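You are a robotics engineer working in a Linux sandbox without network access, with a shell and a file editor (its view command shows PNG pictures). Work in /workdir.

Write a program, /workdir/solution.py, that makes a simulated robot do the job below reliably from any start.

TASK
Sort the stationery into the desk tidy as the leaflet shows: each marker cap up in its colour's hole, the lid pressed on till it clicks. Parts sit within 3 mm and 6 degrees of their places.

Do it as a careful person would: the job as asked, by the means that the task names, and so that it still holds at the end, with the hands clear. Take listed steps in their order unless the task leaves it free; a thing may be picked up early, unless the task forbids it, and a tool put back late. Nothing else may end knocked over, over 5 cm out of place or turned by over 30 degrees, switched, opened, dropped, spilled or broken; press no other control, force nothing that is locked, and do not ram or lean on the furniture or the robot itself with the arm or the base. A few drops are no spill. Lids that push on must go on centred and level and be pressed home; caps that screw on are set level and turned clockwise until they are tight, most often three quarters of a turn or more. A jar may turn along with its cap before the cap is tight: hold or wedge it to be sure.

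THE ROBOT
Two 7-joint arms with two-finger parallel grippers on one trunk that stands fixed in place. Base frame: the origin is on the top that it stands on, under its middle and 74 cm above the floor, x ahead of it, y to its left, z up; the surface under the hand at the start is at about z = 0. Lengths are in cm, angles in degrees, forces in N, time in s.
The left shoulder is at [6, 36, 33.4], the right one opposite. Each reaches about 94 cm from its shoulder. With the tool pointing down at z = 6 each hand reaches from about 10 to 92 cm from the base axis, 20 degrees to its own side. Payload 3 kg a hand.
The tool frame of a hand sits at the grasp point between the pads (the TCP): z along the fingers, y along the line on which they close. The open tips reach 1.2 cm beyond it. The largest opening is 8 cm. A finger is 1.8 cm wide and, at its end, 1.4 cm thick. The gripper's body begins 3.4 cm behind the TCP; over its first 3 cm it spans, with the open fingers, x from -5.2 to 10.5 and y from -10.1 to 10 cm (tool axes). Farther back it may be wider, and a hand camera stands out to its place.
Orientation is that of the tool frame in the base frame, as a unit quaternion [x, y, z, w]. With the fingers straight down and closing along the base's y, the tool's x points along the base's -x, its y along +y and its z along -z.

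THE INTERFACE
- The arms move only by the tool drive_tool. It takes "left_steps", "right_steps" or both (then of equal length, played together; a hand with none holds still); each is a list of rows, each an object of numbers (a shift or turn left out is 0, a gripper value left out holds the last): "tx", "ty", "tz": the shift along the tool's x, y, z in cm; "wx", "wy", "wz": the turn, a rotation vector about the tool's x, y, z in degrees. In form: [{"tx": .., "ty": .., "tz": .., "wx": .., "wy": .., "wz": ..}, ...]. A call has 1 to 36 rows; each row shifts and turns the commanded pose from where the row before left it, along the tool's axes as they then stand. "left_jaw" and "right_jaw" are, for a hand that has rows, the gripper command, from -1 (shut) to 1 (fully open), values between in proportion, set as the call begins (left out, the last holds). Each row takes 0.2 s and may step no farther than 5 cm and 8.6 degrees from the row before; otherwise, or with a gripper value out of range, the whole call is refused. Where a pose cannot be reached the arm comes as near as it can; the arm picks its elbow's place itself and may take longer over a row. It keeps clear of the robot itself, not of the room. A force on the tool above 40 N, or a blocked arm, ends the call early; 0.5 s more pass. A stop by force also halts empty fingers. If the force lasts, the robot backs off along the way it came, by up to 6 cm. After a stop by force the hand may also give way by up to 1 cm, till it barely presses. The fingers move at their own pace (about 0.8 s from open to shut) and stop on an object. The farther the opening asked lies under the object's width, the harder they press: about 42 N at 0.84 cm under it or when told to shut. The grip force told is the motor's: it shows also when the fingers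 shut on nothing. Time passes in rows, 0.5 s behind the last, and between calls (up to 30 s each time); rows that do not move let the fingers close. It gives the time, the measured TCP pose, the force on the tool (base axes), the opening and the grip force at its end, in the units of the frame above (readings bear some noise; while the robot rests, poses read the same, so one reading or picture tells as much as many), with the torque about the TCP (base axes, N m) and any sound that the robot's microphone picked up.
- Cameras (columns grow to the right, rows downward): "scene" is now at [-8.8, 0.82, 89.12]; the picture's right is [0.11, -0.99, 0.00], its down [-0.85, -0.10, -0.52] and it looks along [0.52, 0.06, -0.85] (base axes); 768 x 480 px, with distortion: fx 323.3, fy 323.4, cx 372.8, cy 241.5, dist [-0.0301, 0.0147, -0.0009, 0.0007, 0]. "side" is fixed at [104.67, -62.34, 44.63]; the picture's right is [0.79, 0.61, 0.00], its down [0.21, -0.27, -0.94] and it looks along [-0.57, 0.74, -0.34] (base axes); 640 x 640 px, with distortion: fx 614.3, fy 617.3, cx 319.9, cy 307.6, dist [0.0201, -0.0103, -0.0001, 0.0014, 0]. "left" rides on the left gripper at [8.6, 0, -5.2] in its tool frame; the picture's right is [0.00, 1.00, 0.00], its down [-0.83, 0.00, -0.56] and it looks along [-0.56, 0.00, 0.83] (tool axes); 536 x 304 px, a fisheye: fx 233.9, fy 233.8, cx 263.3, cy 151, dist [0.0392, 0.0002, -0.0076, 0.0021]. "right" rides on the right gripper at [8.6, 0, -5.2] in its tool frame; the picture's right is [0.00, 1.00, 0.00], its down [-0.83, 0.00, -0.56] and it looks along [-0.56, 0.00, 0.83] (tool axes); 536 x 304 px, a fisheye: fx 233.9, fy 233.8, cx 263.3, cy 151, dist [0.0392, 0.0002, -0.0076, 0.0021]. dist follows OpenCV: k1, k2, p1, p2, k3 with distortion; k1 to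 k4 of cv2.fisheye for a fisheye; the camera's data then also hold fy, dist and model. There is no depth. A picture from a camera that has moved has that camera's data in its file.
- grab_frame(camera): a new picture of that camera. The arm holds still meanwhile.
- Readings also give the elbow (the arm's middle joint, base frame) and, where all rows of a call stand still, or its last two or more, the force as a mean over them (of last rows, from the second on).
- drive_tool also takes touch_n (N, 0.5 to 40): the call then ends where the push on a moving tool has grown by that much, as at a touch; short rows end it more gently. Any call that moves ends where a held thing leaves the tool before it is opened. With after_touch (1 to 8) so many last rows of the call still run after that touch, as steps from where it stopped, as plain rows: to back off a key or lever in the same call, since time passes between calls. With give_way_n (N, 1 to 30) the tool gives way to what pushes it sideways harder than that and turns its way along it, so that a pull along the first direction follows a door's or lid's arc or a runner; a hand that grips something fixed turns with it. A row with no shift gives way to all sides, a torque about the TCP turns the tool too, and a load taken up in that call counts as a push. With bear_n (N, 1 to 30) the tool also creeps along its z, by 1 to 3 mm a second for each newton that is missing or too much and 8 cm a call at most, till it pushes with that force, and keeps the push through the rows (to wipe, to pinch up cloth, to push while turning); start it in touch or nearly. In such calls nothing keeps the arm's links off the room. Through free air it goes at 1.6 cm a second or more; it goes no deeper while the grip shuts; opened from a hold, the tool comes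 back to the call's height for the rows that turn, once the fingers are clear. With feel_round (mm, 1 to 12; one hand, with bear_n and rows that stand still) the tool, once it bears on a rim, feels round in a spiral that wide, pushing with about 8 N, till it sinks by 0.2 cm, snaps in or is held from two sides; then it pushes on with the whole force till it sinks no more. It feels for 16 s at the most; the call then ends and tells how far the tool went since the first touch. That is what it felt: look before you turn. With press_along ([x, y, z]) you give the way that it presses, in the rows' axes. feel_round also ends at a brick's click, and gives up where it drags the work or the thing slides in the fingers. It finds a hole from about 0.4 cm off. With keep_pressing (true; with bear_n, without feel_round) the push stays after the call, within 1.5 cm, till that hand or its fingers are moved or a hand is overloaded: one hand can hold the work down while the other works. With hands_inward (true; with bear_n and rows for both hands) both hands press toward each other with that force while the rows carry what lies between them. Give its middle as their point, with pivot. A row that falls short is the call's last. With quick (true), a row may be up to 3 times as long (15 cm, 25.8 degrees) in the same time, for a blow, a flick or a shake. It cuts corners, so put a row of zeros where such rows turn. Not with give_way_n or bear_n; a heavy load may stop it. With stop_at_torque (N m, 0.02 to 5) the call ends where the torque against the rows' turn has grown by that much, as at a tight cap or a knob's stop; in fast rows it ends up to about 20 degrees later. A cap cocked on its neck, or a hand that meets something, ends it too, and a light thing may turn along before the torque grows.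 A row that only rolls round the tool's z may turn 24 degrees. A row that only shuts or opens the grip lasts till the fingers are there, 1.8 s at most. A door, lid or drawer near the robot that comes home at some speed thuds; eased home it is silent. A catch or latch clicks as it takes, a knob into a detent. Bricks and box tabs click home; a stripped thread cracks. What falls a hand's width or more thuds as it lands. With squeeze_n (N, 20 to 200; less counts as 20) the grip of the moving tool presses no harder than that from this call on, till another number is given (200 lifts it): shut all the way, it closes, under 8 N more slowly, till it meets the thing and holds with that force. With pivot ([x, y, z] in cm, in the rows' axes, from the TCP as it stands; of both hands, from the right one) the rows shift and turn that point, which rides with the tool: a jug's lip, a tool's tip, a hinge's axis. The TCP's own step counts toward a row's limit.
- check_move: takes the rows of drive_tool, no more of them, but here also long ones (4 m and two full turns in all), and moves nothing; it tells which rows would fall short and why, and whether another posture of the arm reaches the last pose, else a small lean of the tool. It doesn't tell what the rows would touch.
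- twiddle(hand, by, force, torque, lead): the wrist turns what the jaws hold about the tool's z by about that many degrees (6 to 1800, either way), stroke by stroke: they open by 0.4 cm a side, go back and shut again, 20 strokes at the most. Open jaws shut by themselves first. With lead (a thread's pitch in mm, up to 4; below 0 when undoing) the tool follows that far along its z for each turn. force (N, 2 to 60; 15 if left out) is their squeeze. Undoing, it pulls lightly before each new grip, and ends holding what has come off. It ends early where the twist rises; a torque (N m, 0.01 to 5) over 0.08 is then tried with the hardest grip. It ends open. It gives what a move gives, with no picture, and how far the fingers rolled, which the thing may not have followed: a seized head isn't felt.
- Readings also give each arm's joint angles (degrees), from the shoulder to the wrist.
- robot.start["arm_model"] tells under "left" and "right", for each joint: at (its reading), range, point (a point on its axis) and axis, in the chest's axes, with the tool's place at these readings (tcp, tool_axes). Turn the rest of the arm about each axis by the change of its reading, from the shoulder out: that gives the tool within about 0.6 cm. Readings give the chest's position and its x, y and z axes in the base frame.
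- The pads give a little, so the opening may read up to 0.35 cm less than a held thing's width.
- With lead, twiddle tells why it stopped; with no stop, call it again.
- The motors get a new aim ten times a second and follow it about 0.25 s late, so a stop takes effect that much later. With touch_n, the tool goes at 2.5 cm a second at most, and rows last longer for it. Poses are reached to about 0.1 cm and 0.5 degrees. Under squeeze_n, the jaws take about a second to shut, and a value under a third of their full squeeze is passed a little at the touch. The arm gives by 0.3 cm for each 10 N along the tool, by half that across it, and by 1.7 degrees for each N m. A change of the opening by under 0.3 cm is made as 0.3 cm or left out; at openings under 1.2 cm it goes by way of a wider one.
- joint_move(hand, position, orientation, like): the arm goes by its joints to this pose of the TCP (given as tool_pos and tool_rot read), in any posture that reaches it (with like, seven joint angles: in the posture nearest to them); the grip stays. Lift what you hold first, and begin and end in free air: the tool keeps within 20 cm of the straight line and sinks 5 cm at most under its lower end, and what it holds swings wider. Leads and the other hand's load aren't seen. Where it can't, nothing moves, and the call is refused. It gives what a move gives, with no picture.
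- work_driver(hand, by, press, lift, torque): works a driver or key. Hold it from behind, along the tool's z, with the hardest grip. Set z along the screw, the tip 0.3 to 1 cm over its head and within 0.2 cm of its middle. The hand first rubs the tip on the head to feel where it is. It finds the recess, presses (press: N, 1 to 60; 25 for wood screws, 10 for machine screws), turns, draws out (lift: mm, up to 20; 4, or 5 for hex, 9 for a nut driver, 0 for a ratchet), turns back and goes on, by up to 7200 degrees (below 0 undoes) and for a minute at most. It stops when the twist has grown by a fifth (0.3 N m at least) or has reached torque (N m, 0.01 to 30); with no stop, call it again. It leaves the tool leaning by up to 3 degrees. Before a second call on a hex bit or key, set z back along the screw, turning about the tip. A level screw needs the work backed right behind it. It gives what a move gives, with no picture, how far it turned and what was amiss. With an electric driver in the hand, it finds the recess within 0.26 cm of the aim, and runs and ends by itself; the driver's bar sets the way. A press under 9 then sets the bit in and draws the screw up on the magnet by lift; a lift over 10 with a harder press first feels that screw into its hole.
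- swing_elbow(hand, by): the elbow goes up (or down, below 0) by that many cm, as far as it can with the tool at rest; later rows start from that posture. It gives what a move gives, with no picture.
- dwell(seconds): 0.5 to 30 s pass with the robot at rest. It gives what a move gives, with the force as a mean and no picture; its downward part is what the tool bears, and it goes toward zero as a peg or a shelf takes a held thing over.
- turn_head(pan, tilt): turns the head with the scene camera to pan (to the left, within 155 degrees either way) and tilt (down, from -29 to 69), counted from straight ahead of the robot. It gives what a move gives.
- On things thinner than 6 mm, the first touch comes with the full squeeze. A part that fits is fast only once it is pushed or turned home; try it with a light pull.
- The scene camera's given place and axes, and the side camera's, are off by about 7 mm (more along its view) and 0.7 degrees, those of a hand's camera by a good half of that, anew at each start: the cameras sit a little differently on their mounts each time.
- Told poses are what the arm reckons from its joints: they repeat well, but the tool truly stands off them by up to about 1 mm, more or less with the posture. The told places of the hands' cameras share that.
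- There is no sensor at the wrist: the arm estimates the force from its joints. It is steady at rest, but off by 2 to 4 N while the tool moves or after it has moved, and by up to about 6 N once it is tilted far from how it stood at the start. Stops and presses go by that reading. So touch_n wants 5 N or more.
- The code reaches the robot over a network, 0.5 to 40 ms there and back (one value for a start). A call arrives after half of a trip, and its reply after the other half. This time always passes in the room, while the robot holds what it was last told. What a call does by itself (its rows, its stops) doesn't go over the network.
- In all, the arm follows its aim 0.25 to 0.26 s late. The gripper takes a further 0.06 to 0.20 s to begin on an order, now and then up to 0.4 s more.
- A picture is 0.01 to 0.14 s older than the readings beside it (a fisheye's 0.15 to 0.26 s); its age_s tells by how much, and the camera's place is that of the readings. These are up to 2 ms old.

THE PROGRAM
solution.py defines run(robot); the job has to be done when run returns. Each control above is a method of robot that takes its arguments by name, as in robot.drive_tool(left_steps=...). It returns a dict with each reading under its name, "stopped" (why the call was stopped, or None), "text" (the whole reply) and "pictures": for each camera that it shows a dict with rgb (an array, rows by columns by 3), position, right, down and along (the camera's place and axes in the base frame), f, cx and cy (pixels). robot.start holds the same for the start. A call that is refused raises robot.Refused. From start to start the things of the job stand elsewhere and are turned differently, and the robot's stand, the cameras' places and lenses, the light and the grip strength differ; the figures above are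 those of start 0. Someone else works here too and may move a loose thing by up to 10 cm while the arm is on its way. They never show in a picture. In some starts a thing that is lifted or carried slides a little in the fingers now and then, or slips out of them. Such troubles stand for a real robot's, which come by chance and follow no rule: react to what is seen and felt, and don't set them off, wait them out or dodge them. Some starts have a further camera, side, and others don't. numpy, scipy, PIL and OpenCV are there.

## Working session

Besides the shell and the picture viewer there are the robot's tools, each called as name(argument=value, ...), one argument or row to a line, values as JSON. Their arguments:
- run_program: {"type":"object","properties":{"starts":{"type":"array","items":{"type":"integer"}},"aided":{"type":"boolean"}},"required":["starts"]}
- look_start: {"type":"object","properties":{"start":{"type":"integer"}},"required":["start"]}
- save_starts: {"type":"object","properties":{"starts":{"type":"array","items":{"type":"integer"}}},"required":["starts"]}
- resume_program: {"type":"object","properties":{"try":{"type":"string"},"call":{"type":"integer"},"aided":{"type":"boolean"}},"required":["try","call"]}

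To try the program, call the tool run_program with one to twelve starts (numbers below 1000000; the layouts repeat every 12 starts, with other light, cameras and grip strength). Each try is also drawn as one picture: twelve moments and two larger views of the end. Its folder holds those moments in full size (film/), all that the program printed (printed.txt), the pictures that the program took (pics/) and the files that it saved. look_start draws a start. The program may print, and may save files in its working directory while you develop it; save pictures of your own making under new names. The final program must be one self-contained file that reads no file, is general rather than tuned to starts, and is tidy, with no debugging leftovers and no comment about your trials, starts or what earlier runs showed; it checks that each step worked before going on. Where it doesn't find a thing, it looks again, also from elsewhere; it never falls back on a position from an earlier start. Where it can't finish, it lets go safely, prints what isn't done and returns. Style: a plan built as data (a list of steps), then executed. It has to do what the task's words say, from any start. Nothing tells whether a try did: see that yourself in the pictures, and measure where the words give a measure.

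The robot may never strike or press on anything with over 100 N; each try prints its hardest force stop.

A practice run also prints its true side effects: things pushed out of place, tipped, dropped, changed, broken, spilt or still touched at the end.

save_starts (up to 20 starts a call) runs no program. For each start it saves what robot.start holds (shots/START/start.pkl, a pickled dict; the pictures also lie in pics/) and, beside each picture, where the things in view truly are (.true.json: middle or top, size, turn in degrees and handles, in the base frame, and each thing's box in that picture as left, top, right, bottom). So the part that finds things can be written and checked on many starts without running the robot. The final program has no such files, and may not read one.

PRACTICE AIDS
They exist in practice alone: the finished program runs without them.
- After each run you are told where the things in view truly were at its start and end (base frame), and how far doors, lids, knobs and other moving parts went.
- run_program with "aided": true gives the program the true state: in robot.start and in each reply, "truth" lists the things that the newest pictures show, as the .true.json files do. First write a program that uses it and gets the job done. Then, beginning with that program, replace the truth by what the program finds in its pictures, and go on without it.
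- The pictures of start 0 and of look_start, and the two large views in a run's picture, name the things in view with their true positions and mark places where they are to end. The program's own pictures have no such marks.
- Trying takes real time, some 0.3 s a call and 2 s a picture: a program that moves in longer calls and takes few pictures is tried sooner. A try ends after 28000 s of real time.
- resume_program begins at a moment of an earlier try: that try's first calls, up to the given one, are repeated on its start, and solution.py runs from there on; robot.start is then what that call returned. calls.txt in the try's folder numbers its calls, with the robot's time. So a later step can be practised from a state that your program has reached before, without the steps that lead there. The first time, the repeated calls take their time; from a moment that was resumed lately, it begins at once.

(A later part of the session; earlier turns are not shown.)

View /tmp/m.png

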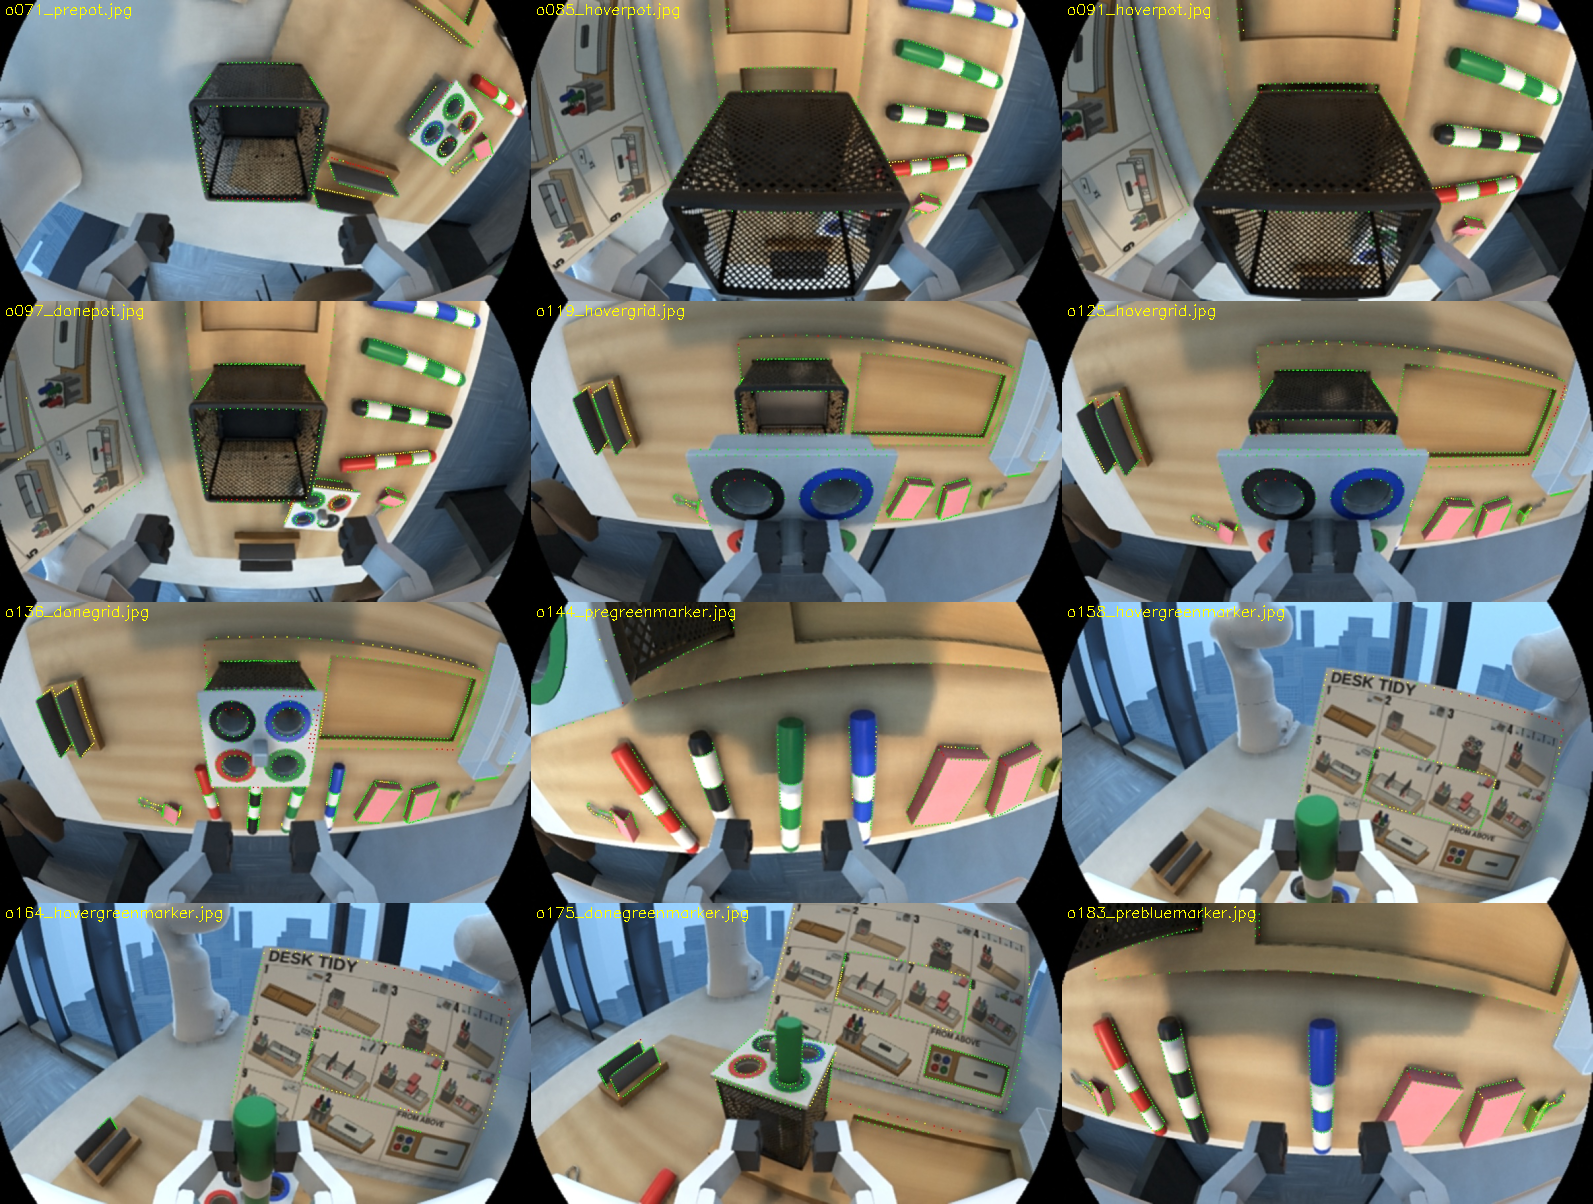

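```bash
cd /workdir && ls && wc -l src/*.py dev/*.py && cat src/00_head.py src/10_geometry.py src/20_shapes.py
```

```text
dev
pics
runs
shots
solution.py
src
start0
    13 src/00_head.py
   100 src/10_geometry.py
   216 src/20_shapes.py
   389 src/25_vision.py
    71 src/30_chain.py
    75 src/35_hand.py
    58 src/40_plan.py
   340 src/50_job.py
     7 dev/build.py
    39 dev/cam.py
    12 dev/crops.py
    25 dev/e1.py
    29 dev/e2.py
    34 dev/e3.py
    36 dev/explib.py
     7 dev/fake.py
    18 dev/leaf.py
    20 dev/leaf2.py
     4 dev/lib.py
     1 dev/model.py
    14 dev/mont.py
    40 dev/off.py
   112 dev/p1.py
    99 dev/p2.py
   109 dev/p3.py
    71 dev/p4.py
    24 dev/rectv.py
   145 dev/survey.py
    19 dev/t1.py
    25 dev/t2.py
     9 dev/t3.py
     5 dev/t4.py
    71 dev/wrap.py
  2237 total
"""Sort the stationery into the desk tidy, in the order of the leaflet.

The hands' cameras find each thing by fitting a model of its edges and colours. Every step of PLAN is looked at,
picked up, lined up over its place, set down and looked at again; what isn't right is done over.
"""
import functools
import itertools
from dataclasses import dataclass

import cv2
import numpy as np
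from scipy.spatial.transform import Rotation


# ---------------------------------------------------------------- geometry (cm, degrees)

X, Y, Z = np.eye(3)


def unit(v):
    v = np.asarray(v, float)
    return v / (np.linalg.norm(v, axis=-1, keepdims=True) + 1e-12)


def shift(x=0.0, y=0.0, z=0.0):
    T = np.eye(4)
    T[:3, 3] = x, y, z
    return T


def turn(axis, degrees):
    T = np.eye(4)
    T[:3, :3] = cv2.Rodrigues(np.radians(degrees) * np.asarray(axis, float))[0]
    return T


DOWN = turn(Y, 180)


def frame(rotation, position):
    T = np.eye(4)
    T[:3, :3], T[:3, 3] = rotation, position
    return T


def inverse(T):
    return frame(T[:3, :3].T, -T[:3, :3].T @ T[:3, 3])


def apply(T, points):
    return np.asarray(points, float) @ T[:3, :3].T + T[:3, 3]


def rotation_vector(R):
    return Rotation.from_matrix(R[:3, :3]).as_rotvec()


def from_twist(twist):
    return frame(cv2.Rodrigues(np.array(twist[3:], float))[0], twist[:3])


def to_twist(T):
    return np.r_[T[:3, 3], rotation_vector(T)]


def gap(A, B):
    """Distance and angle between two poses."""
    twist = to_twist(inverse(A) @ B)
    return np.linalg.norm(twist[:3]), np.degrees(np.linalg.norm(twist[3:]))


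def blend(A, B, share):
    twist = to_twist(inverse(A) @ B)
    return A @ from_twist(twist * share)


def heading(T):
    return np.degrees(np.arctan2(T[1, 0], T[0, 0]))


def lean(T):
    return np.degrees(np.arccos(np.clip(T[2, 2], -1, 1)))


def box(x, y, z):
    """A box as (middle, half size); each extent is a pair, or a half size about zero."""
    span = np.array([(-e, e) if np.isscalar(e) else sorted(e) for e in (x, y, z)], float)
    return np.array([span.mean(1), (span[:, 1] - span[:, 0]) / 2])


def hidden(eye, points, boxes):
    """Which points lie behind one of the boxes, seen from the eye (all in the boxes' frame)."""
    way = points - eye
    way = np.where(np.abs(way) < 1e-9, 1e-9, way)[:, None]
    a = (boxes[:, 0] - boxes[:, 1] - eye) / way
    b = (boxes[:, 0] + boxes[:, 1] - eye) / way
    enter, leave = np.minimum(a, b).max(2), np.maximum(a, b).min(2)
    return ((enter < leave) & (leave > 0) & (enter < 1)).any(1)


def box_distance(points, boxes):
    """Signed distance of each point from the nearest box."""
    q = np.abs(points[:, None] - boxes[:, 0]) - boxes[:, 1]
    return (np.linalg.norm(np.maximum(q, 0), axis=2) + np.minimum(q.max(2), 0)).min(1)


def box_edges(boxes, step=0.9):
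    """Points along the edges of boxes."""
    points = []
    for (middle, half), axis, signs in itertools.product(boxes, range(3), itertools.product((1, -1), repeat=2)):
        along = np.linspace(-1, 1, 2 + int(2 * half[axis] / step))
        points.append(middle + half * np.roll(np.c_[along, np.tile(signs, (len(along), 1))], axis, 1))
    return np.unique(np.vstack(points).round(3), axis=0)
# ---------------------------------------------------------------- what the things look like

CONVEX, OUTLINE, CONCAVE, FLAT, SIDE, BAND = range(6)
SIGNS = list(itertools.product((1, -1), repeat=2))
COLOURS = ["wood", "brown", "paper", "frost", "white", "black", "pink", "lime", "red", "green", "blue"]


class Shape:
    """The edges, coloured spots and boxes of one kind of thing. Its origin is the middle of its foot."""

    def __init__(self, turns, boxes, hides_itself=False, rests=(shift(),)):
        self.turns, self.hides_itself, self.rests = turns, hides_itself, rests
        self.boxes = np.array(boxes)
        self.hull = box_edges(self.boxes)
        low, high = self.hull.min(0), self.hull.max(0)
        self.middle, self.half = (low + high) / 2, (high - low) / 2
        self.edges, self.spots = np.zeros((0, 20)), np.zeros((0, 7))

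    def edge(self, point, way, one, other, kind, radius=0.0):
        """A point of an edge between two faces, each given as (normal, step across the face)."""
        self.edges = np.vstack([self.edges, np.r_[point, unit(way), unit(one[0]), one[1], unit(other[0]), other[1], kind, radius]])

    def line(self, a, b, one, other, kind=CONVEX, trim=0.3, radius=0.0):
        a, way = np.array(a, float), np.subtract(b, a)
        length = np.linalg.norm(way)
        count = max(1, int((length - 2 * trim) / max(0.35, length / 30)))
        for along in trim + (np.arange(count) + 0.5) / count * (length - 2 * trim):
            self.edge(a + way * along / length, way, one, other, kind, radius)

    def rim(self, x, half_x, half_y, z, top, side, kind=CONVEX, out=1, up=1, trim=0.3):
        """A level rectangle of edges, between a face that looks up or down and walls that look out or in."""
        sense = 1 if kind == CONCAVE else -1
        for way, across, along in ((X, half_x, half_y), (-X, half_x, half_y), (Y, half_y, half_x), (-Y, half_y, half_x)):
            middle, half = np.array([x, 0, z]) + way * across, np.cross(Z, way) * along
            faces = (Z * up, sense * out * way * top), (out * way, sense * up * Z * side)
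            self.line(middle - half, middle + half, *faces, kind, min(trim, 0.8 * along))

    def uprights(self, half_x, half_y, low, high, kind=CONVEX):
        for a, b in SIGNS:
            faces = (a * X, -2 * b * half_y * Y), (b * Y, -2 * a * half_x * X)
            self.line([a * half_x, b * half_y, low], [a * half_x, b * half_y, high], *faces, kind)

    def block(self, half_x, half_y, low, high, top=9.0):
        self.rim(0, half_x, half_y, high, min(top, 2 * half_x, 2 * half_y), high - low)
        self.rim(0, half_x, half_y, low, 2 * min(half_x, half_y), high - low, up=-1)
        if high - low > 1:
            self.uprights(half_x, half_y, low, high)

    def paint(self, colour, xs, ys, zs, normal=Z):
        for point in itertools.product(xs, ys, zs):
            self.spots = np.vstack([self.spots, np.r_[point, normal, COLOURS.index(colour)]])


def walls(x, y, z, inner_x, inner_y):
    """Four boxes round an opening; all extents are pairs."""
    return [box((x[0], inner_x[0]), y, z), box((inner_x[1], x[1]), y, z),
            box(inner_x, (y[0], inner_y[0]), z), box(inner_x, (inner_y[1], y[1]), z)]


def base_shape():
    boxes = walls((-17, -6.5), (-6, 6), (1, 1.8), (-15.7, -7.9), (-3.9, 3.9))
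    boxes += walls((-6.5, 17), (-6, 6), (1, 1.8), (-5.1, 15.5), (-4.7, 4.7))
    shape = Shape(1, boxes + [box(17, 6, (0, 1))], hides_itself=True)
    shape.block(17, 6, 0, 1.8, top=1.2)
    for x, half_x, half_y in ((-11.8, 3.9, 3.9), (5.2, 10.3, 4.7)):
        shape.rim(x, half_x, half_y, 1.8, 1.2, 0.8, out=-1)
        shape.rim(x, half_x, half_y, 1.0, 5, 0.8, CONCAVE, out=-1)
    shape.paint("wood", np.linspace(-15, 15, 7), (-5.3, 5.3), [1.8])
    return shape


def pot_shape():
    boxes = walls((-3.75, 3.75), (-3.75, 3.75), (0, 9), (-3.5, 3.5), (-3.5, 3.5)) + [box(3.5, 3.5, (0, 0.4))]
    shape = Shape(4, boxes, hides_itself=True)
    shape.rim(0, 3.78, 3.78, 8.93, 7, 9, OUTLINE, trim=0.7)
    shape.rim(0, 3.73, 3.73, 0, 7, 9, OUTLINE, up=-1, trim=0.7)
    shape.rim(0, 3.48, 3.48, 8.93, 0.3, 9, out=-1, trim=0.7)
    shape.uprights(3.68, 3.68, 0.5, 8.3, OUTLINE)
    shape.paint("black", (-2, 0, 2), (-2, 0, 2), [0.5])
    shape.paint("black", (-3.5, 3.5), (-3.5, 3.5), (3, 6, 8.5), 0 * Z)
    return shape


HOLES = {"black": (-1.8, 1.8), "blue": (1.8, 1.8), "red": (-1.8, -1.8), "green": (1.8, -1.8)}


def grid_shape():
    shape = Shape(1, [box(3.9, 3.9, (2.2, 2.58)), box(3.25, 3.25, (0, 2.2)), box(0.46, 0.46, (2.58, 4.35))], hides_itself=True)
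    shape.block(3.9, 3.9, 2.2, 2.58)
    shape.rim(0, 3.25, 3.25, 0, 6, 2, up=-1, trim=0.8)
    for colour, (x, y) in HOLES.items():
        for count, angle in enumerate(np.radians(np.arange(0, 360, 22.5))):
            out = np.array([np.cos(angle), np.sin(angle), 0])
            for radius, inside, outside in ((1.5, 0.48, 0.5), (1.02, 1.0, 0.48)):
                shape.edge([x, y, 2.58] + radius * out, np.cross(Z, out), (Z, -inside * out), (Z, outside * out), FLAT)
            if count % 2:
                shape.paint(colour, [x + 1.26 * out[0]], [y + 1.26 * out[1]], [2.6])
    for x, y in ((3.4, 3.4), (3.2, 0), (0, 3.2)):
        shape.paint("white", {x, -x}, {y, -y}, [2.6])
    return shape


def marker_shape(colour):
    boxes = [box(x, y, (0, 13.5)) for x, y in ((0.85, 0.35), (0.62, 0.62), (0.35, 0.85))]
    shape = Shape(16, boxes, rests=[shift(z=0.85) @ turn(X, -90) @ shift(z=-6.75)])
    free = (Z, Z), (Z, Z)
    for low, high, radius in ((0.5, 9.0, 0.84), (9.2, 13.2, 0.86)):
        for side in (1, -1):
            shape.line(low * Z, high * Z, *free, SIDE, radius=side * radius)
    for z, side in itertools.product((1.19, 4.03, 6.62, 9.25), np.linspace(-0.55, 0.55, 6)):
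        shape.edge(z * Z, Z, *free, BAND, side)
    shape.paint(colour, [0], [0], (5.0, 5.3, 5.6, 10.2, 10.8, 11.4, 12.0, 12.6), 0 * Z)
    shape.paint("white", [0], [0], (2.2, 2.6, 3.0, 7.6, 7.9, 8.3), 0 * Z)
    return shape


def case_shape():
    boxes = walls((-10.2, 10.2), (-4.6, 4.6), (0, 4.6), (-9.95, 9.95), (-4.35, 4.35)) + [box(9.95, 4.35, (0, 0.4))]
    shape = Shape(2, boxes)
    shape.rim(0, 10.21, 4.6, 4.55, 9, 4, OUTLINE, trim=1.2)
    shape.rim(0, 10.19, 4.57, 0, 9, 4, OUTLINE, up=-1, trim=1.2)
    shape.paint("frost", np.linspace(-9, 9, 7), (-3.5, 0, 3.5), [2.3], 0 * Z)
    return shape


def lid_shape():
    shape = Shape(2, [box(10.55, 4.95, (0, 1.1)), box(3, 0.71, (1.1, 2.8))])
    shape.rim(0, 10.58, 4.97, 0.95, 9, 9, OUTLINE, trim=1.3)
    shape.rim(0, 10.58, 4.97, 0, 9, 9, OUTLINE, up=-1, trim=1.3)
    shape.rim(0, 3, 0.71, 2.69, 1.4, 1.5, OUTLINE, trim=0.6)
    shape.rim(0, 3, 0.71, 1.16, 1.4, 1.5, OUTLINE, up=-1, trim=0.6)
    shape.paint("frost", np.linspace(-9.5, 9.5, 7), (-3.8, 3.8), [1.1])
    return shape


def holder_shape():
    shape = Shape(2, [box(3.4, 5, (0, 1.6))])
    shape.block(3.4, 5, 0, 1.6, top=1.2)
    shape.paint("wood", (-2.9, 0, 2.9), (-4.5, 0, 4.5), [1.6])
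    for x in (-2, 2):
        shape.line([x, -4.2, 1.6], [x, 4.2, 1.6], (Z, X), (Z, -X), FLAT)
    return shape


def divider_shape():
    shape = Shape(2, [box(0.1, 4.25, (0, 3.9))], rests=[shift(z=0.5), shift(z=0.1) @ turn(Y, 90) @ shift(z=-1.95)])
    shape.rim(0, 0.11, 4.24, 3.86, 3, 3, OUTLINE)
    shape.rim(0, 0.11, 4.24, 0, 3, 3, OUTLINE, up=-1)
    for a, b in SIGNS:
        shape.line([0.11 * a, 4.24 * b, 0], [0.11 * a, 4.24 * b, 3.86], (a * X, -3 * b * Y), (b * Y, -3 * a * X), OUTLINE)
    shape.paint("black", [0], (-3, -1.5, 0, 1.5, 3), (0.9, 2, 3), 0 * Z)
    return shape


def memo_shape():
    shape = Shape(2, [box(2.55, 3.8, (0, 1.7))])
    shape.block(2.56, 3.81, 0, 1.69)
    shape.paint("pink", (-1.9, 0, 1.9), np.linspace(-3.1, 3.1, 5), [1.7])
    return shape


def clip_shape(colour):
    """A foldback clip as it lies: the wedge toward -y, the wires toward +y."""
    shape = Shape(1, [box(2.05, (-3.55, -0.95), (0, 1.6)), box(1.0, (-0.95, 3.55), (0, 0.7))])
    ridge, lip, heel = np.array([0, -3.46, 1.65]), np.array([0, -0.92, 0.74]), np.array([0, -3.58, 0])
    slope, half = np.cross(X, lip - ridge), 2.07 * X
    shape.line(ridge - half, ridge + half, (slope, lip - ridge), (-Y, heel - ridge))
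    shape.line(heel - half, heel + half, (-Z, 2 * Y), (-Y, ridge - heel))
    shape.line(lip - half, lip + half, (slope, ridge - lip), (-Z, -2 * Y))
    for side in (1, -1):
        shape.line(ridge + side * half, lip + side * half, (slope, -side * 4 * X), (side * X, -0.7 * Z))
        shape.line(ridge + side * half, heel + side * half, (-Y, -side * 4 * X), (side * X, 1.5 * Y))
        wire = [(0.92, -0.9, 0.6), (0.4, 1.45, 0.4), (0.97, 2.6, 0.3), (0.85, 3.15, 0.25), (0.0, 3.5, 0.2)]
        for a, b in zip(wire, wire[1:]):
            shape.line(np.multiply(a, (side, 1, 1)), np.multiply(b, (side, 1, 1)), (Z, 9 * (X + Y)), (Z, -9 * (X + Y)), FLAT, 0.0)
    for y, z in ((-2.9, 1.45), (-2.2, 1.2), (-1.5, 0.95)):
        shape.paint(colour, (-1.5, -0.5, 0.5, 1.5), [y], [z], 0 * Z)
    return shape


def leaflet_shape():
    """The sheet on its stand, facing +x when upright, with the frames of its print."""
    shape = Shape(1, [box((-3, 0), 21, (0, 29.7))], rests=[shift(z=-0.6) @ turn(Y, -30)])
    for left, right, low, high in ((-21, 21, 0, 29.7), (-10.1, 10.1, 9.7, 18.5), (5.55, 19.4, 2.2, 7.0)):
        corners = [(0, left, low), (0, right, low), (0, right, high), (0, left, high)]
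        for a, b in zip(corners, corners[1:] + corners[:1]):
            across = 3 * unit(np.cross(X, np.subtract(b, a)))
            shape.line(a, b, (X, across), (X, -across), FLAT)
    shape.paint("paper", [0], (-20.5, -9, 3, 13, 20.5), (1.4, 8.5), X)
    shape.paint("brown", [0], (6, 7, 8.5, 9.7), (2.6, 6.6), X)
    return shape


SHAPES = {
    "base": base_shape(), "case": case_shape(), "lid": lid_shape(),
    "pot": pot_shape(), "grid": grid_shape(),
    "first memo block": memo_shape(), "second memo block": memo_shape(),
    **{colour + " marker": marker_shape(colour) for colour in HOLES},
    "pink clip": clip_shape("pink"), "green clip": clip_shape("lime"),
    "first divider": divider_shape(), "second divider": divider_shape(), "holder": holder_shape(), "leaflet": leaflet_shape(),
}


def hand_boxes(opening):
    """The gripper in its tool frame: fingers, body and camera."""
    boxes = [box(3.2, 10.2, (-10, -3.4)), box((-5.3, -3), 2.2, (-8.2, -4.2)), box(5, 5, (-24, -10)),
             box((3, 11), 1.6, (-8.6, -3.9))]
    for side in (1, -1):
        for inner, outer, z in ((0, 1.4, (-0.9, 1.2)), (0.1, 2.0, (-1.6, -0.9)), (0.3, 2.6, (-3.4, -1.6))):
            boxes.append(box(0.95, (side * (opening / 2 + inner), side * (opening / 2 + outer)), z))
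    return np.array(boxes)


@functools.cache
def hand_body(opening):
    return hand_boxes(opening), box_edges(hand_boxes(opening))
```

```bash
cd /workdir && cat src/25_vision.py src/30_chain.py
```

```text
# ---------------------------------------------------------------- pictures

BOARD, WALL = 0.9, 70.0
SURE = 0.5
LOOKS = {  # middle and spread of log(red / green), log(blue / green) and log(brightness), taken against the wood
    "wood": ((0.03, -0.07, -0.1), (0.05, 0.07, 0.25)), "paper": ((-0.08, 0.2, 0.25), (0.05, 0.05, 0.2)),
    "brown": ((0.2, -0.2, -0.55), (0.08, 0.12, 0.25)),
    "frost": ((-0.2, 0.27, 0.24), (0.045, 0.04, 0.12)), "white": ((-0.16, 0.23, 0.45), (0.05, 0.04, 0.16)),
    "black": ((-0.15, 0.22, -1.15), (0.1, 0.12, 0.3)), "pink": ((0.3, 0.28, 0.1), (0.05, 0.04, 0.25)),
    "lime": ((-0.27, -0.37, -0.2), (0.05, 0.06, 0.25)), "red": ((0.75, 0.16, -0.3), (0.15, 0.07, 0.25)),
    "green": ((-0.8, -0.15, -0.35), (0.16, 0.1, 0.25)), "blue": ((-0.38, 0.88, -0.25), (0.1, 0.14, 0.25)),
}


class View:
    """One picture of a hand's camera. The camera stands at told @ hand.mount @ offset."""

    def __init__(self, picture, hand):
        self.hand, self.tool = hand, hand.pose
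        axes = Rotation.from_matrix(np.transpose([picture["right"], picture["down"], picture["along"]]))
        self.told, self.offset = frame(axes.as_matrix(), picture["position"]), np.eye(4)
        self.focal, self.centre = np.array([picture["f"], picture["fy"]]), np.array([picture["cx"], picture["cy"]])
        self.bend = np.r_[picture["dist"][3::-1], 1]
        image = cv2.GaussianBlur(np.asarray(picture["rgb"], np.float32), (0, 0), 0.6)
        height, width = image.shape[:2]
        self.open = cv2.circle(np.zeros((height, width), np.uint8), (width // 2, height // 2), int(0.47 * width), 1, -1)
        cv2.rectangle(self.open, (0, 0), (width - 1, height - 1), 0, 7)
        for part in hand_boxes(hand.opening)[[0, 4, 5, 6, 7, 8, 9]]:
            outline = self.project(apply(inverse(self.told @ hand.mount) @ self.tool, box_edges([part + [[0], [0.25]]])))
            cv2.fillConvexPoly(self.open, cv2.convexHull(outline.astype(np.int32)), 0)
        red, green, blue = np.log(image + 8).transpose(2, 0, 1)
        self.tints = np.dstack([red - green, blue - green, (red + green + blue) / 3])
        warm, pale = self.tints[..., 0], self.tints[..., 1]
        woody = (warm > -0.1) & (warm < 0.4) & (pale < -0.1) & (pale > -0.8) & (green > 3.6)
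        self.tints -= np.median(self.tints[woody], axis=0) if woody.sum() > 1000 else (0.15, -0.35, 4.7)
        self.image = image * 110 / np.median(image[woody] if woody.sum() > 1000 else image)

    @property
    def camera(self):
        return self.told @ self.hand.mount @ self.offset

    @property
    def drift(self):
        """Takes a pose in the room to the pose that the arm has to be told, near where it stood."""
        return self.told @ self.hand.mount @ inverse(self.camera)

    def nudge(self, twist):
        self.offset = self.offset @ from_twist(twist)

    def project(self, points):
        radius = np.hypot(points[..., 0], points[..., 1]) + 1e-9
        angle = np.minimum(np.arctan2(radius, points[..., 2]), 1.4)
        return points[..., :2] * (angle * np.polyval(self.bend, angle ** 2) / radius)[..., None] * self.focal + self.centre

    def shows(self, pixels):
        return sample(self.open, pixels) > 0


def sample(image, pixels):
    if not pixels.size:
        return np.zeros(pixels.shape[:-1] + image.shape[2:])
    flat = pixels.reshape(len(pixels), -1, 2).astype(np.float32)
    values = cv2.remap(image, flat[..., 0], flat[..., 1], cv2.INTER_LINEAR, borderMode=cv2.BORDER_REPLICATE)
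    return values.reshape(pixels.shape[:-1] + image.shape[2:])


def likeness(tints, colour):
    """How well tints fit a colour, from 0 to 1."""
    middle, spread = np.array(LOOKS[colour], np.float32)
    return np.exp(-0.5 * np.maximum((((tints - middle) / spread) ** 2).sum(-1) - 4, 0) / 4)


def facing_edges(shape, eye):
    """The edges of a shape that an eye (in the shape's frame) faces: points, ways, steps across both faces."""
    point, way, one, across_one, other, across_other = (shape.edges[:, i:i + 3] for i in range(0, 18, 3))
    kind, radius = shape.edges[:, 18], shape.edges[:, 19:]
    ray = unit(eye - point)
    sees_one, sees_other = (ray * one).sum(1) > 0, (ray * other).sum(1) > 0
    keep = np.select([kind == CONVEX, kind == OUTLINE, kind >= SIDE], [sees_one | sees_other, sees_one != sees_other, True],
                     sees_one & sees_other)
    keep &= np.abs((ray * way).sum(1)) < 0.94
    aside = unit(np.cross(way, ray))
    out = np.cross(aside, way) * np.sqrt(np.maximum(1 - radius ** 2, 0)) + aside * radius
    band = (kind == BAND)[:, None]
    point = point + np.where(band, 0.84 * out, aside * radius)
    way = np.where(band, np.cross(way, out), way)
    plain = (sees_one & sees_other & (kind < SIDE))[:, None]
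    return point[keep], way[keep], np.where(plain, [across_one, across_other], np.nan)[:, keep]


class Thing:
    """A thing in the room: it has a pose, or a grip (its pose in the tool frame) while a hand holds it."""

    def __init__(self, name):
        self.name, self.shape = name, SHAPES[name]
        self.pose = self.hand = self.grip = self.parent = None

    @property
    def middle(self):
        return apply(self.pose, self.shape.middle)

    def seen_from(self, view):
        if self.hand:
            tool = view.tool if self.hand is view.hand else self.hand.pose
            return inverse(view.told @ view.hand.mount) @ tool @ self.grip
        return inverse(view.camera) @ self.pose

    def pivot(self):
        """The frame in which it is nudged, seen from the thing: the tool's, or level through its middle."""
        return inverse(self.grip) if self.hand else inverse(self.pose) @ shift(*self.middle)

    def nudge(self, twist):
        step = self.pivot() @ from_twist(twist) @ inverse(self.pivot())
        if self.hand:
            self.grip = self.grip @ step
        else:
            self.pose = self.pose @ step


def spread(across, up, tilt, yaw):
    return np.r_[across, across, up, np.radians([tilt, tilt, yaw])]


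JITTER = spread(0.05, 0.05, 0.08, 0.08)


class Sight:
    """The edges of one thing in one picture, and how strong the picture's edges are to either side of each."""

    def __init__(self, view, thing, others, reach):
        self.view, self.thing, self.others = view, thing, others
        self.pose = thing.seen_from(view)
        point, way, across = facing_edges(thing.shape, inverse(self.pose)[:3, 3])
        pixel = view.project(apply(self.pose, point))
        along = unit(view.project(apply(self.pose, point + 0.05 * way)) - pixel)
        normal = along[:, ::-1] * (-1, 1)
        widths = ((view.project(apply(self.pose, point + across)) - pixel) * normal).sum(2)
        keep = self.in_sight(point) & ~(np.abs(widths) < 2.5).any(0)
        self.point, self.pixel, self.normal, along = point[keep], pixel[keep], normal[keep], along[keep]
        self.count = len(self.point)
        if self.count:
            seen = apply(self.pose, self.point)
            self.slope = np.stack([((view.project(seen + 1e-3 * axis) - self.pixel) * self.normal).sum(1) / 1e-3
                                   for axis in np.eye(3)], 1)
            steps = np.arange(-reach - 1, reach + 1.1, 0.5)
            strip = (self.pixel[:, None, None] + steps[:, None, None] * self.normal[:, None, None]
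                     + np.arange(-2, 3)[:, None] * along[:, None, None])
            profile = sample(view.image, strip).mean(2)
            self.steps, self.strength = steps[2:-2], np.linalg.norm(profile[:, 4:] - profile[:, :-4], axis=2) / 2

    def in_sight(self, points):
        seen = apply(self.pose, points)
        keep = self.view.shows(self.view.project(seen)) & (np.linalg.norm(seen, axis=1) < 50)
        nearer = seen - 0.3 * unit(seen)
        for other in self.others:
            if keep.any() and (other is not self.thing or other.shape.hides_itself):
                back = inverse(other.seen_from(self.view))
                keep[keep] = ~hidden(back[:3, 3], apply(back, nearer[keep]), other.shape.boxes - [[0], [0.07]])
        return keep

    def lever(self, loose):
        """Pixels by which each edge moves for a twist of the thing, or else of the camera."""
        pivot, sense = (self.thing.pivot(), 1) if loose is self.thing else (inverse(self.pose), -1)
        slope = sense * self.slope @ (self.pose @ pivot)[:3, :3]
        return np.c_[slope, np.cross(apply(inverse(pivot), self.point), slope)]

    def misses(self):
        """How far off the nearest edge of the picture lies for each, and how far that can be trusted."""
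        before, at, after = self.strength[:, :-2], self.strength[:, 1:-1], self.strength[:, 2:]
        steps = self.steps[1:-1]
        merit = np.where((at >= before) & (at > after), np.minimum(at, 25) * np.exp(-1.4 * (steps / steps[-1]) ** 2), 0)
        best = np.arange(self.count), merit.argmax(1)
        miss = steps[best[1]] + 0.25 * (before - after)[best] / np.minimum((before - 2 * at + after)[best], -1e-6)
        trust = np.where(merit[best] > 0, np.clip((at[best] - 2) / 8, 0, 1), 0)
        return np.where(trust > 0, miss, 0), trust

    def colours(self):
        """How well each spot in sight has its colour."""
        spots = self.thing.shape.spots
        facing = (unit(inverse(self.pose)[:3, 3] - spots[:, :3]) * spots[:, 3:6]).sum(1)
        spots = spots[self.in_sight(spots[:, :3]) & ((facing > 0.2) | (facing == 0))]
        tints = sample(self.view.tints, self.view.project(apply(self.pose, spots[:, :3])))
        return [likeness(tint, COLOURS[int(spot[6])]) for tint, spot in zip(tints, spots)]


class Chart:
    """Pictures laid over each other on level planes, to find things from above."""

    CELL, LEVEL = 0.3, 0.6

    def __init__(self, views, low, high):
        self.views, self.layers = views, {}
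        self.places = np.dstack(np.meshgrid(*(np.arange(a, b, self.CELL) for a, b in zip(low, high)), indexing="ij"))

    def layer(self, level, colour):
        """How well each place on a plane fits a colour or, with none, its edges by twice their angle."""
        if (level, colour) not in self.layers:
            points = np.dstack([self.places, np.full(self.places.shape[:2], level * self.LEVEL)])
            total, weights = 0, 0.1
            for view in self.views:
                seen = apply(inverse(view.camera), points)
                pixels = view.project(seen)
                weight = view.shows(pixels) * (30 / np.maximum(np.linalg.norm(seen, axis=2), 22)) ** 4
                if colour:
                    value = likeness(sample(view.tints, pixels), colour)
                else:
                    along_x, along_y = np.gradient(sample(view.image, pixels), axis=(0, 1))
                    double = ((along_x + 1j * along_y) ** 2).sum(2)
                    value = double / (np.abs(double) + 30)
                total, weights = total + weight * value, weights + weight
            value = total / weights
            self.layers[level, colour] = [cv2.GaussianBlur(part.astype(np.float32), (0, 0), 0.9) for part in (value.real, value.imag)]
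        return self.layers[level, colour]

    def candidates(self, shape, rest, count):
        """The likeliest poses of a shape that stands as given, at any place and heading."""
        point, way, _ = facing_edges(shape, apply(inverse(rest), [0, 0, 35]))
        point, way, spots = apply(rest, point), way @ rest[:3, :3].T, apply(rest, shape.spots[:, :3])
        usable = np.flatnonzero((np.abs(way[:, 2]) < 0.9) & (point[:, 2] < 11))
        usable = usable[np.linspace(0, len(usable) - 1, 50).astype(int)]
        reach = np.linalg.norm(point[:, :2], axis=1).max()
        border, size = int(reach / self.CELL) + 8, self.places.shape[:2]
        period = 360 / (shape.turns if lean(rest) < 1 else 1)
        yaws = np.linspace(0, period, int(period / min(10, 45 / reach)), endpoint=False)
        scores = np.zeros((len(yaws), size[0] + 2 * border, size[1] + 2 * border), np.float32)
        for score, yaw in zip(scores, yaws):
            def add(place, value, share):
                i, j = border - np.rint(place[:2] / self.CELL).astype(int)
                score[i:i + size[0], j:j + size[1]] += np.float32(share) * value

            spin = turn(Z, yaw)
            for place, (x, y, _) in zip(apply(spin, point[usable]), apply(spin, way[usable])):
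                double = -complex(x, y) ** 2 / (x * x + y * y) / len(usable)
                for part, share in zip(self.layer(round(place[2] / self.LEVEL), None), (double.real, double.imag)):
                    add(place, part, share)
            for place, spot in zip(apply(spin, spots), shape.spots):
                add(place, self.layer(round(place[2] / self.LEVEL), COLOURS[int(spot[6])])[0], 0.6 / len(spots))
        scores, found = scores[:, border:-border, border:-border], []
        for _ in range(count):
            k, i, j = np.unravel_index(scores.argmax(), scores.shape)
            found.append((scores[k, i, j], shift(*self.places[i, j]) @ turn(Z, yaws[k]) @ rest))
            near = np.abs((yaws - yaws[k] + period / 2) % period - period / 2) < 30
            scores[near, max(i - 7, 0):i + 8, max(j - 7, 0):j + 8] = -1
        return found


class Room:
    """Where the things are, as far as the pictures have told."""

    def __init__(self):
        self.things = {name: Thing(name) for name in SHAPES}

    def __getitem__(self, name):
        return self.things[name]

    def known(self):
        return [thing for thing in self.things.values() if thing.hand or thing.pose is not None]

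    def sights(self, views, things, reach):
        others = [thing for thing in self.known() if thing.name != "leaflet"]
        return [sight for view in views for thing in things for sight in [Sight(view, thing, others, reach)] if sight.count > 3]

    def support(self, thing, views):
        """The shares of a thing's edges and colours that the pictures bear out, and how many edges they show."""
        sights = self.sights(views, [thing], 3)
        if not sights:
            return 0.0, 0.0, 0
        miss, trust = np.hstack([sight.misses() for sight in sights])
        colours = [value for sight in sights for value in sight.colours()]
        return np.mean(np.minimum(2 * trust, 1) / (1 + (miss / 1.2) ** 4)), np.mean(colours or [0.6]), len(miss)

    def catch(self, loose, doubt, views, things):
        """Move a thing or a view to where most edges meet edges of the pictures, up to some two doubts away."""
        sights = self.sights(views, things, 2)
        if not sights:
            return
        swing = np.linalg.norm(np.vstack([sight.lever(loose) for sight in sights]) * doubt, axis=1)
        sights = self.sights(views, things, np.clip(np.ceil(2.5 * np.percentile(swing, 80)), 4, 40))
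        lever, steps = np.vstack([sight.lever(loose) for sight in sights]), sights[0].steps
        strength = np.vstack([sight.strength for sight in sights]).astype(np.float32)
        merit = np.maximum(strength - 0.7 * cv2.blur(strength, (15, 1)), 0)
        merit = cv2.GaussianBlur(merit / (merit + 4), (0, 0), sigmaX=1.5, sigmaY=1e-3)
        rows = np.arange(len(lever))[::1 + len(lever) // 400]
        dice = np.random.default_rng(0)
        tries = dice.normal(size=(3000, 6))
        for width in (0.3, 0.2, 0.12, 0.07, 0.04, 0.02):
            column = np.clip(np.rint(2 * ((tries * doubt) @ lever[rows].T - steps[0])), 0, len(steps) - 1).astype(int)
            score = merit[rows, column].mean(1) - 0.004 * (tries ** 2).sum(1)
            best = tries[np.argsort(-score)[:int(100 * width) + 1]]
            tries = np.vstack([best, np.repeat(best, 1200 // len(best), 0)])
            tries[len(best):] += width * dice.normal(size=tries[len(best):].shape)
        loose.nudge(best[0] * doubt)

    def fit(self, doubts, views, things, reaches=(4, 3, 2)):
        """Fit things, views and cameras (each with how far it may be off) to the pictures' edges, by least squares."""
        columns = {loose: np.arange(6) + 6 * count for count, loose in enumerate(doubts)}
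        stiffness = np.hstack(list(doubts.values())) ** -2
        total = np.hstack([to_twist(loose.offset) if loose in views else np.zeros(6) for loose in doubts])
        for reach in reaches:
            matrix, pull = np.diag(stiffness), -stiffness * total
            for sight in self.sights(views, things, reach):
                moving = [sight.thing, sight.view.hand] + ([] if sight.thing.hand else [sight.view])
                moving = [loose for loose in moving if loose in doubts]
                if moving:
                    miss, trust = sight.misses()
                    weight = 3 * trust / (1 + (4 * miss / reach) ** 2) / (1 + sight.count / 100)
                    lever = np.hstack([sight.lever(loose) for loose in moving])
                    where = np.hstack([columns[loose] for loose in moving])
                    matrix[np.ix_(where, where)] += lever.T @ (lever * weight[:, None])
                    pull[where] += lever.T @ (weight * miss)
            step = np.linalg.solve(matrix, pull)
            total += step
            for loose, where in columns.items():
                loose.nudge(step[where])

    def calibrate(self, first, others):
        """Find how the cameras truly sit on the hands, from pictures of the known things."""
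        things = self.known()
        doubts = {thing: spread(0.6, 0.01, 0.05, 2) for thing in things}
        doubts.update({view.hand: spread(0.5, 0.5, 0.5, 0.5) for view in first})
        self.fit({**doubts, **{view: JITTER for view in first}}, first, things, (8, 6, 4, 3))
        for view in others:
            self.catch(view, spread(0.5, 0.4, 0.3, 0.3), [view], things)
            self.fit({view: spread(3, 3, 1, 1)}, [view], things, (4, 3))
        self.fit({**doubts, **{view: JITTER for view in first + others}}, first + others, things, (4, 4, 4, 3, 3, 2))

    def taken(self, thing):
        """Whether a thing's middle lies where another thing is known to be."""
        for other in self.known():
            if other is not thing and not other.hand and other.name not in ("holder", "leaflet"):
                outline = other.shape.boxes if other.parent else np.array([[other.shape.middle, other.shape.half]])
                if box_distance(apply(inverse(other.pose), [thing.middle]), outline)[0] < 0.25:
                    return True
        return False

    def refine(self, thing, views, doubt):
        """Fit a thing from near where it is taken to be, and tell how well the pictures then bear it out."""
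        self.catch(thing, doubt, views, [thing])
        self.fit({thing: doubt}, views, [thing])
        edges, colours, count = self.support(thing, views)
        return edges * min(1.0, colours / 0.7) * count / (count + 5)

    def search(self, thing, chart, heights=(BOARD,), level=False):
        """Find a thing on a chart, first where it is taken to be. Where it isn't found, its pose is None."""
        guesses = sorted((guess for rest in thing.shape.rests for z in heights
                          for guess in chart.candidates(thing.shape, shift(z=z) @ rest, 6)), key=lambda guess: -guess[0])
        if thing.pose is not None:
            guesses.insert(0, (guesses[0][0] + 0.15, thing.pose))
        trials = []
        for likelihood, thing.pose in guesses:
            if len(trials) < 3 + len(heights) and not self.taken(thing):
                doubt = spread(0.35, 0.005, 0.05, 3) if level else spread(0.35, 0.25, 4, 3)
                merit = self.refine(thing, chart.views, doubt)
                trials.append((merit + 0.5 * likelihood, merit, thing.pose))
        self.trials = trials
        _, merit, pose = max(trials, key=lambda trial: trial[0], default=(0, 0, None))
        thing.pose = pose if merit > SURE else None
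        return merit > SURE

    def rest(self, thing, views):
        """Where a thing lies all but as it would at rest on the board, take it to lie just so."""
        for rest in thing.shape.rests:
            stand = thing.pose @ inverse(rest)
            if lean(stand) < 3 and abs(stand[2, 3] - BOARD) < 0.3:
                thing.pose = shift(*stand[:2, 3], BOARD) @ turn(Z, heading(stand)) @ rest
                self.fit({thing: spread(0.2, 0.01, 0.1, 2)}, views, [thing], (3, 2))

    def clearance(self, tool, opening, load=None, grip=None, skip=()):
        """The least distance from the gripper, with a load if given, to the things of the room."""
        bodies = [(tool, *hand_body(round(opening, 1)))]
        if load:
            bodies.append((tool @ grip, load.shape.boxes, load.shape.hull))
        least = 5.0
        for pose, boxes, hull in bodies:
            points = apply(pose, hull)
            least = min(least, WALL - points[:, 1].max())
            for thing in self.known():
                if not thing.hand and thing is not load and thing not in skip:
                    inside = apply(inverse(thing.pose), points)
                    near = (np.abs(inside - thing.shape.middle) < thing.shape.half + least + 1).all(1)
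                    if near.any():
                        least = min(least, box_distance(inside[near], thing.shape.boxes).min(),
                                    box_distance(apply(inverse(pose) @ thing.pose, thing.shape.hull), boxes).min())
        return least

    def elbow_room(self, points):
        """The least distance from the forearm and the wrist to the board and the things."""
        gaps = [box_distance(apply(inverse(thing.pose), points), thing.shape.boxes).min() for thing in self.known() if not thing.hand]
        return min(gaps + [points[:, 2].min() - BOARD, WALL - points[:, 1].max()]) - 6.5


# ---------------------------------------------------------------- the arms


class Chain:
    """The kinematics of one arm."""

    EASY = np.array([0.0, 15.0, 0.0, 105.0, 0.0, 70.0, -45.0])
    STIFFNESS = np.array([0.4, 0.3, 1.0, 0.1, 0.5, 0.3, 0.05])

    def __init__(self, model, chest):
        self.zero = np.array(model["at"], float)
        self.low, self.high = np.array(model["range"], float).T
        self.points = apply(chest, model["point"])
        self.axes = unit(model["axis"]) @ chest[:3, :3].T
        self.tool = chest @ frame(Rotation.from_matrix(np.transpose(model["tool_axes"])).as_matrix(), model["tcp"])
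        self.postures = {}

    def links(self, joints):
        """How each link has moved from where it stood in the model."""
        T, moved = np.eye(4), []
        for point, axis, angle in zip(self.points, self.axes, np.radians(joints - self.zero)):
            R = cv2.Rodrigues(axis * angle)[0]
            T = T @ frame(R, point - R @ point)
            moved.append(T)
        return np.array(moved)

    def pose(self, joints):
        return self.links(joints)[-1] @ self.tool

    def margin(self, joints):
        return np.minimum(joints - self.low, self.high - joints).min()

    def solve(self, goal, joints, rounds=60):
        """Easy joint angles for a pose of the tool, found from the given ones; None if there are none."""
        for count in range(rounds):
            links = self.links(joints)
            now = links[-1] @ self.tool
            miss = np.r_[(goal[:3, 3] - now[:3, 3]) / 30, cv2.Rodrigues(goal[:3, :3] @ now[:3, :3].T)[0].ravel()]
            axes = np.einsum("kij,kj->ki", links[:, :3, :3], self.axes)
            points = np.einsum("kij,kj->ki", links[:, :3, :3], self.points) + links[:, :3, 3]
            J = np.c_[np.cross(axes, now[:3, 3] - points) / 30, axes].T
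            over = np.maximum(joints - self.high + 25, 0) + np.minimum(joints - self.low - 25, 0)
            pull = -np.radians(self.STIFFNESS * (joints - self.EASY) + 8 * over)
            softness = 1 / (self.STIFFNESS + 8 * (over != 0) + 0.5)
            back = softness[:, None] * J.T @ np.linalg.inv(J * softness @ J.T + 1e-4 * np.eye(6))
            drift = softness * pull - back @ J @ (softness * pull) if count < rounds - 6 else 0 * pull
            if np.abs(miss).max() < 2e-3 and np.abs(drift).max() < 0.01:
                return joints
            step = np.degrees(back @ miss + drift)
            joints = np.clip(joints + step / max(1, np.abs(step).max() / 20), self.low + 2, self.high - 2)
        return None

    def effort(self, joints):
        return (self.STIFFNESS * (joints - self.EASY) ** 2).sum() / 1000 + max(0, 15 - self.margin(joints)) / 2

    def posture(self, goal):
        """The easiest joint angles for a pose of the tool; None if it is out of reach."""
        key = goal.round(1).tobytes()
        if key not in self.postures:
            found = [self.solve(goal, np.array([0, 15, 0, 105, roll, 70, spin], float))
                     for roll, spin in ((0, -45), (0, 60), (0, -150), (80, 0), (-80, -45))]
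            self.postures[key] = min((joints for joints in found if joints is not None), key=self.effort, default=None)
        return self.postures[key]

    def limbs(self, joints):
        """Points along the middle of the forearm and the wrist."""
        links = self.links(joints)
        elbow, wrist, flange = (apply(links[k], self.points[k]) for k in (3, 5, 6))
        return np.vstack([np.linspace(elbow, wrist, 6), np.linspace(wrist, flange, 3)])
```

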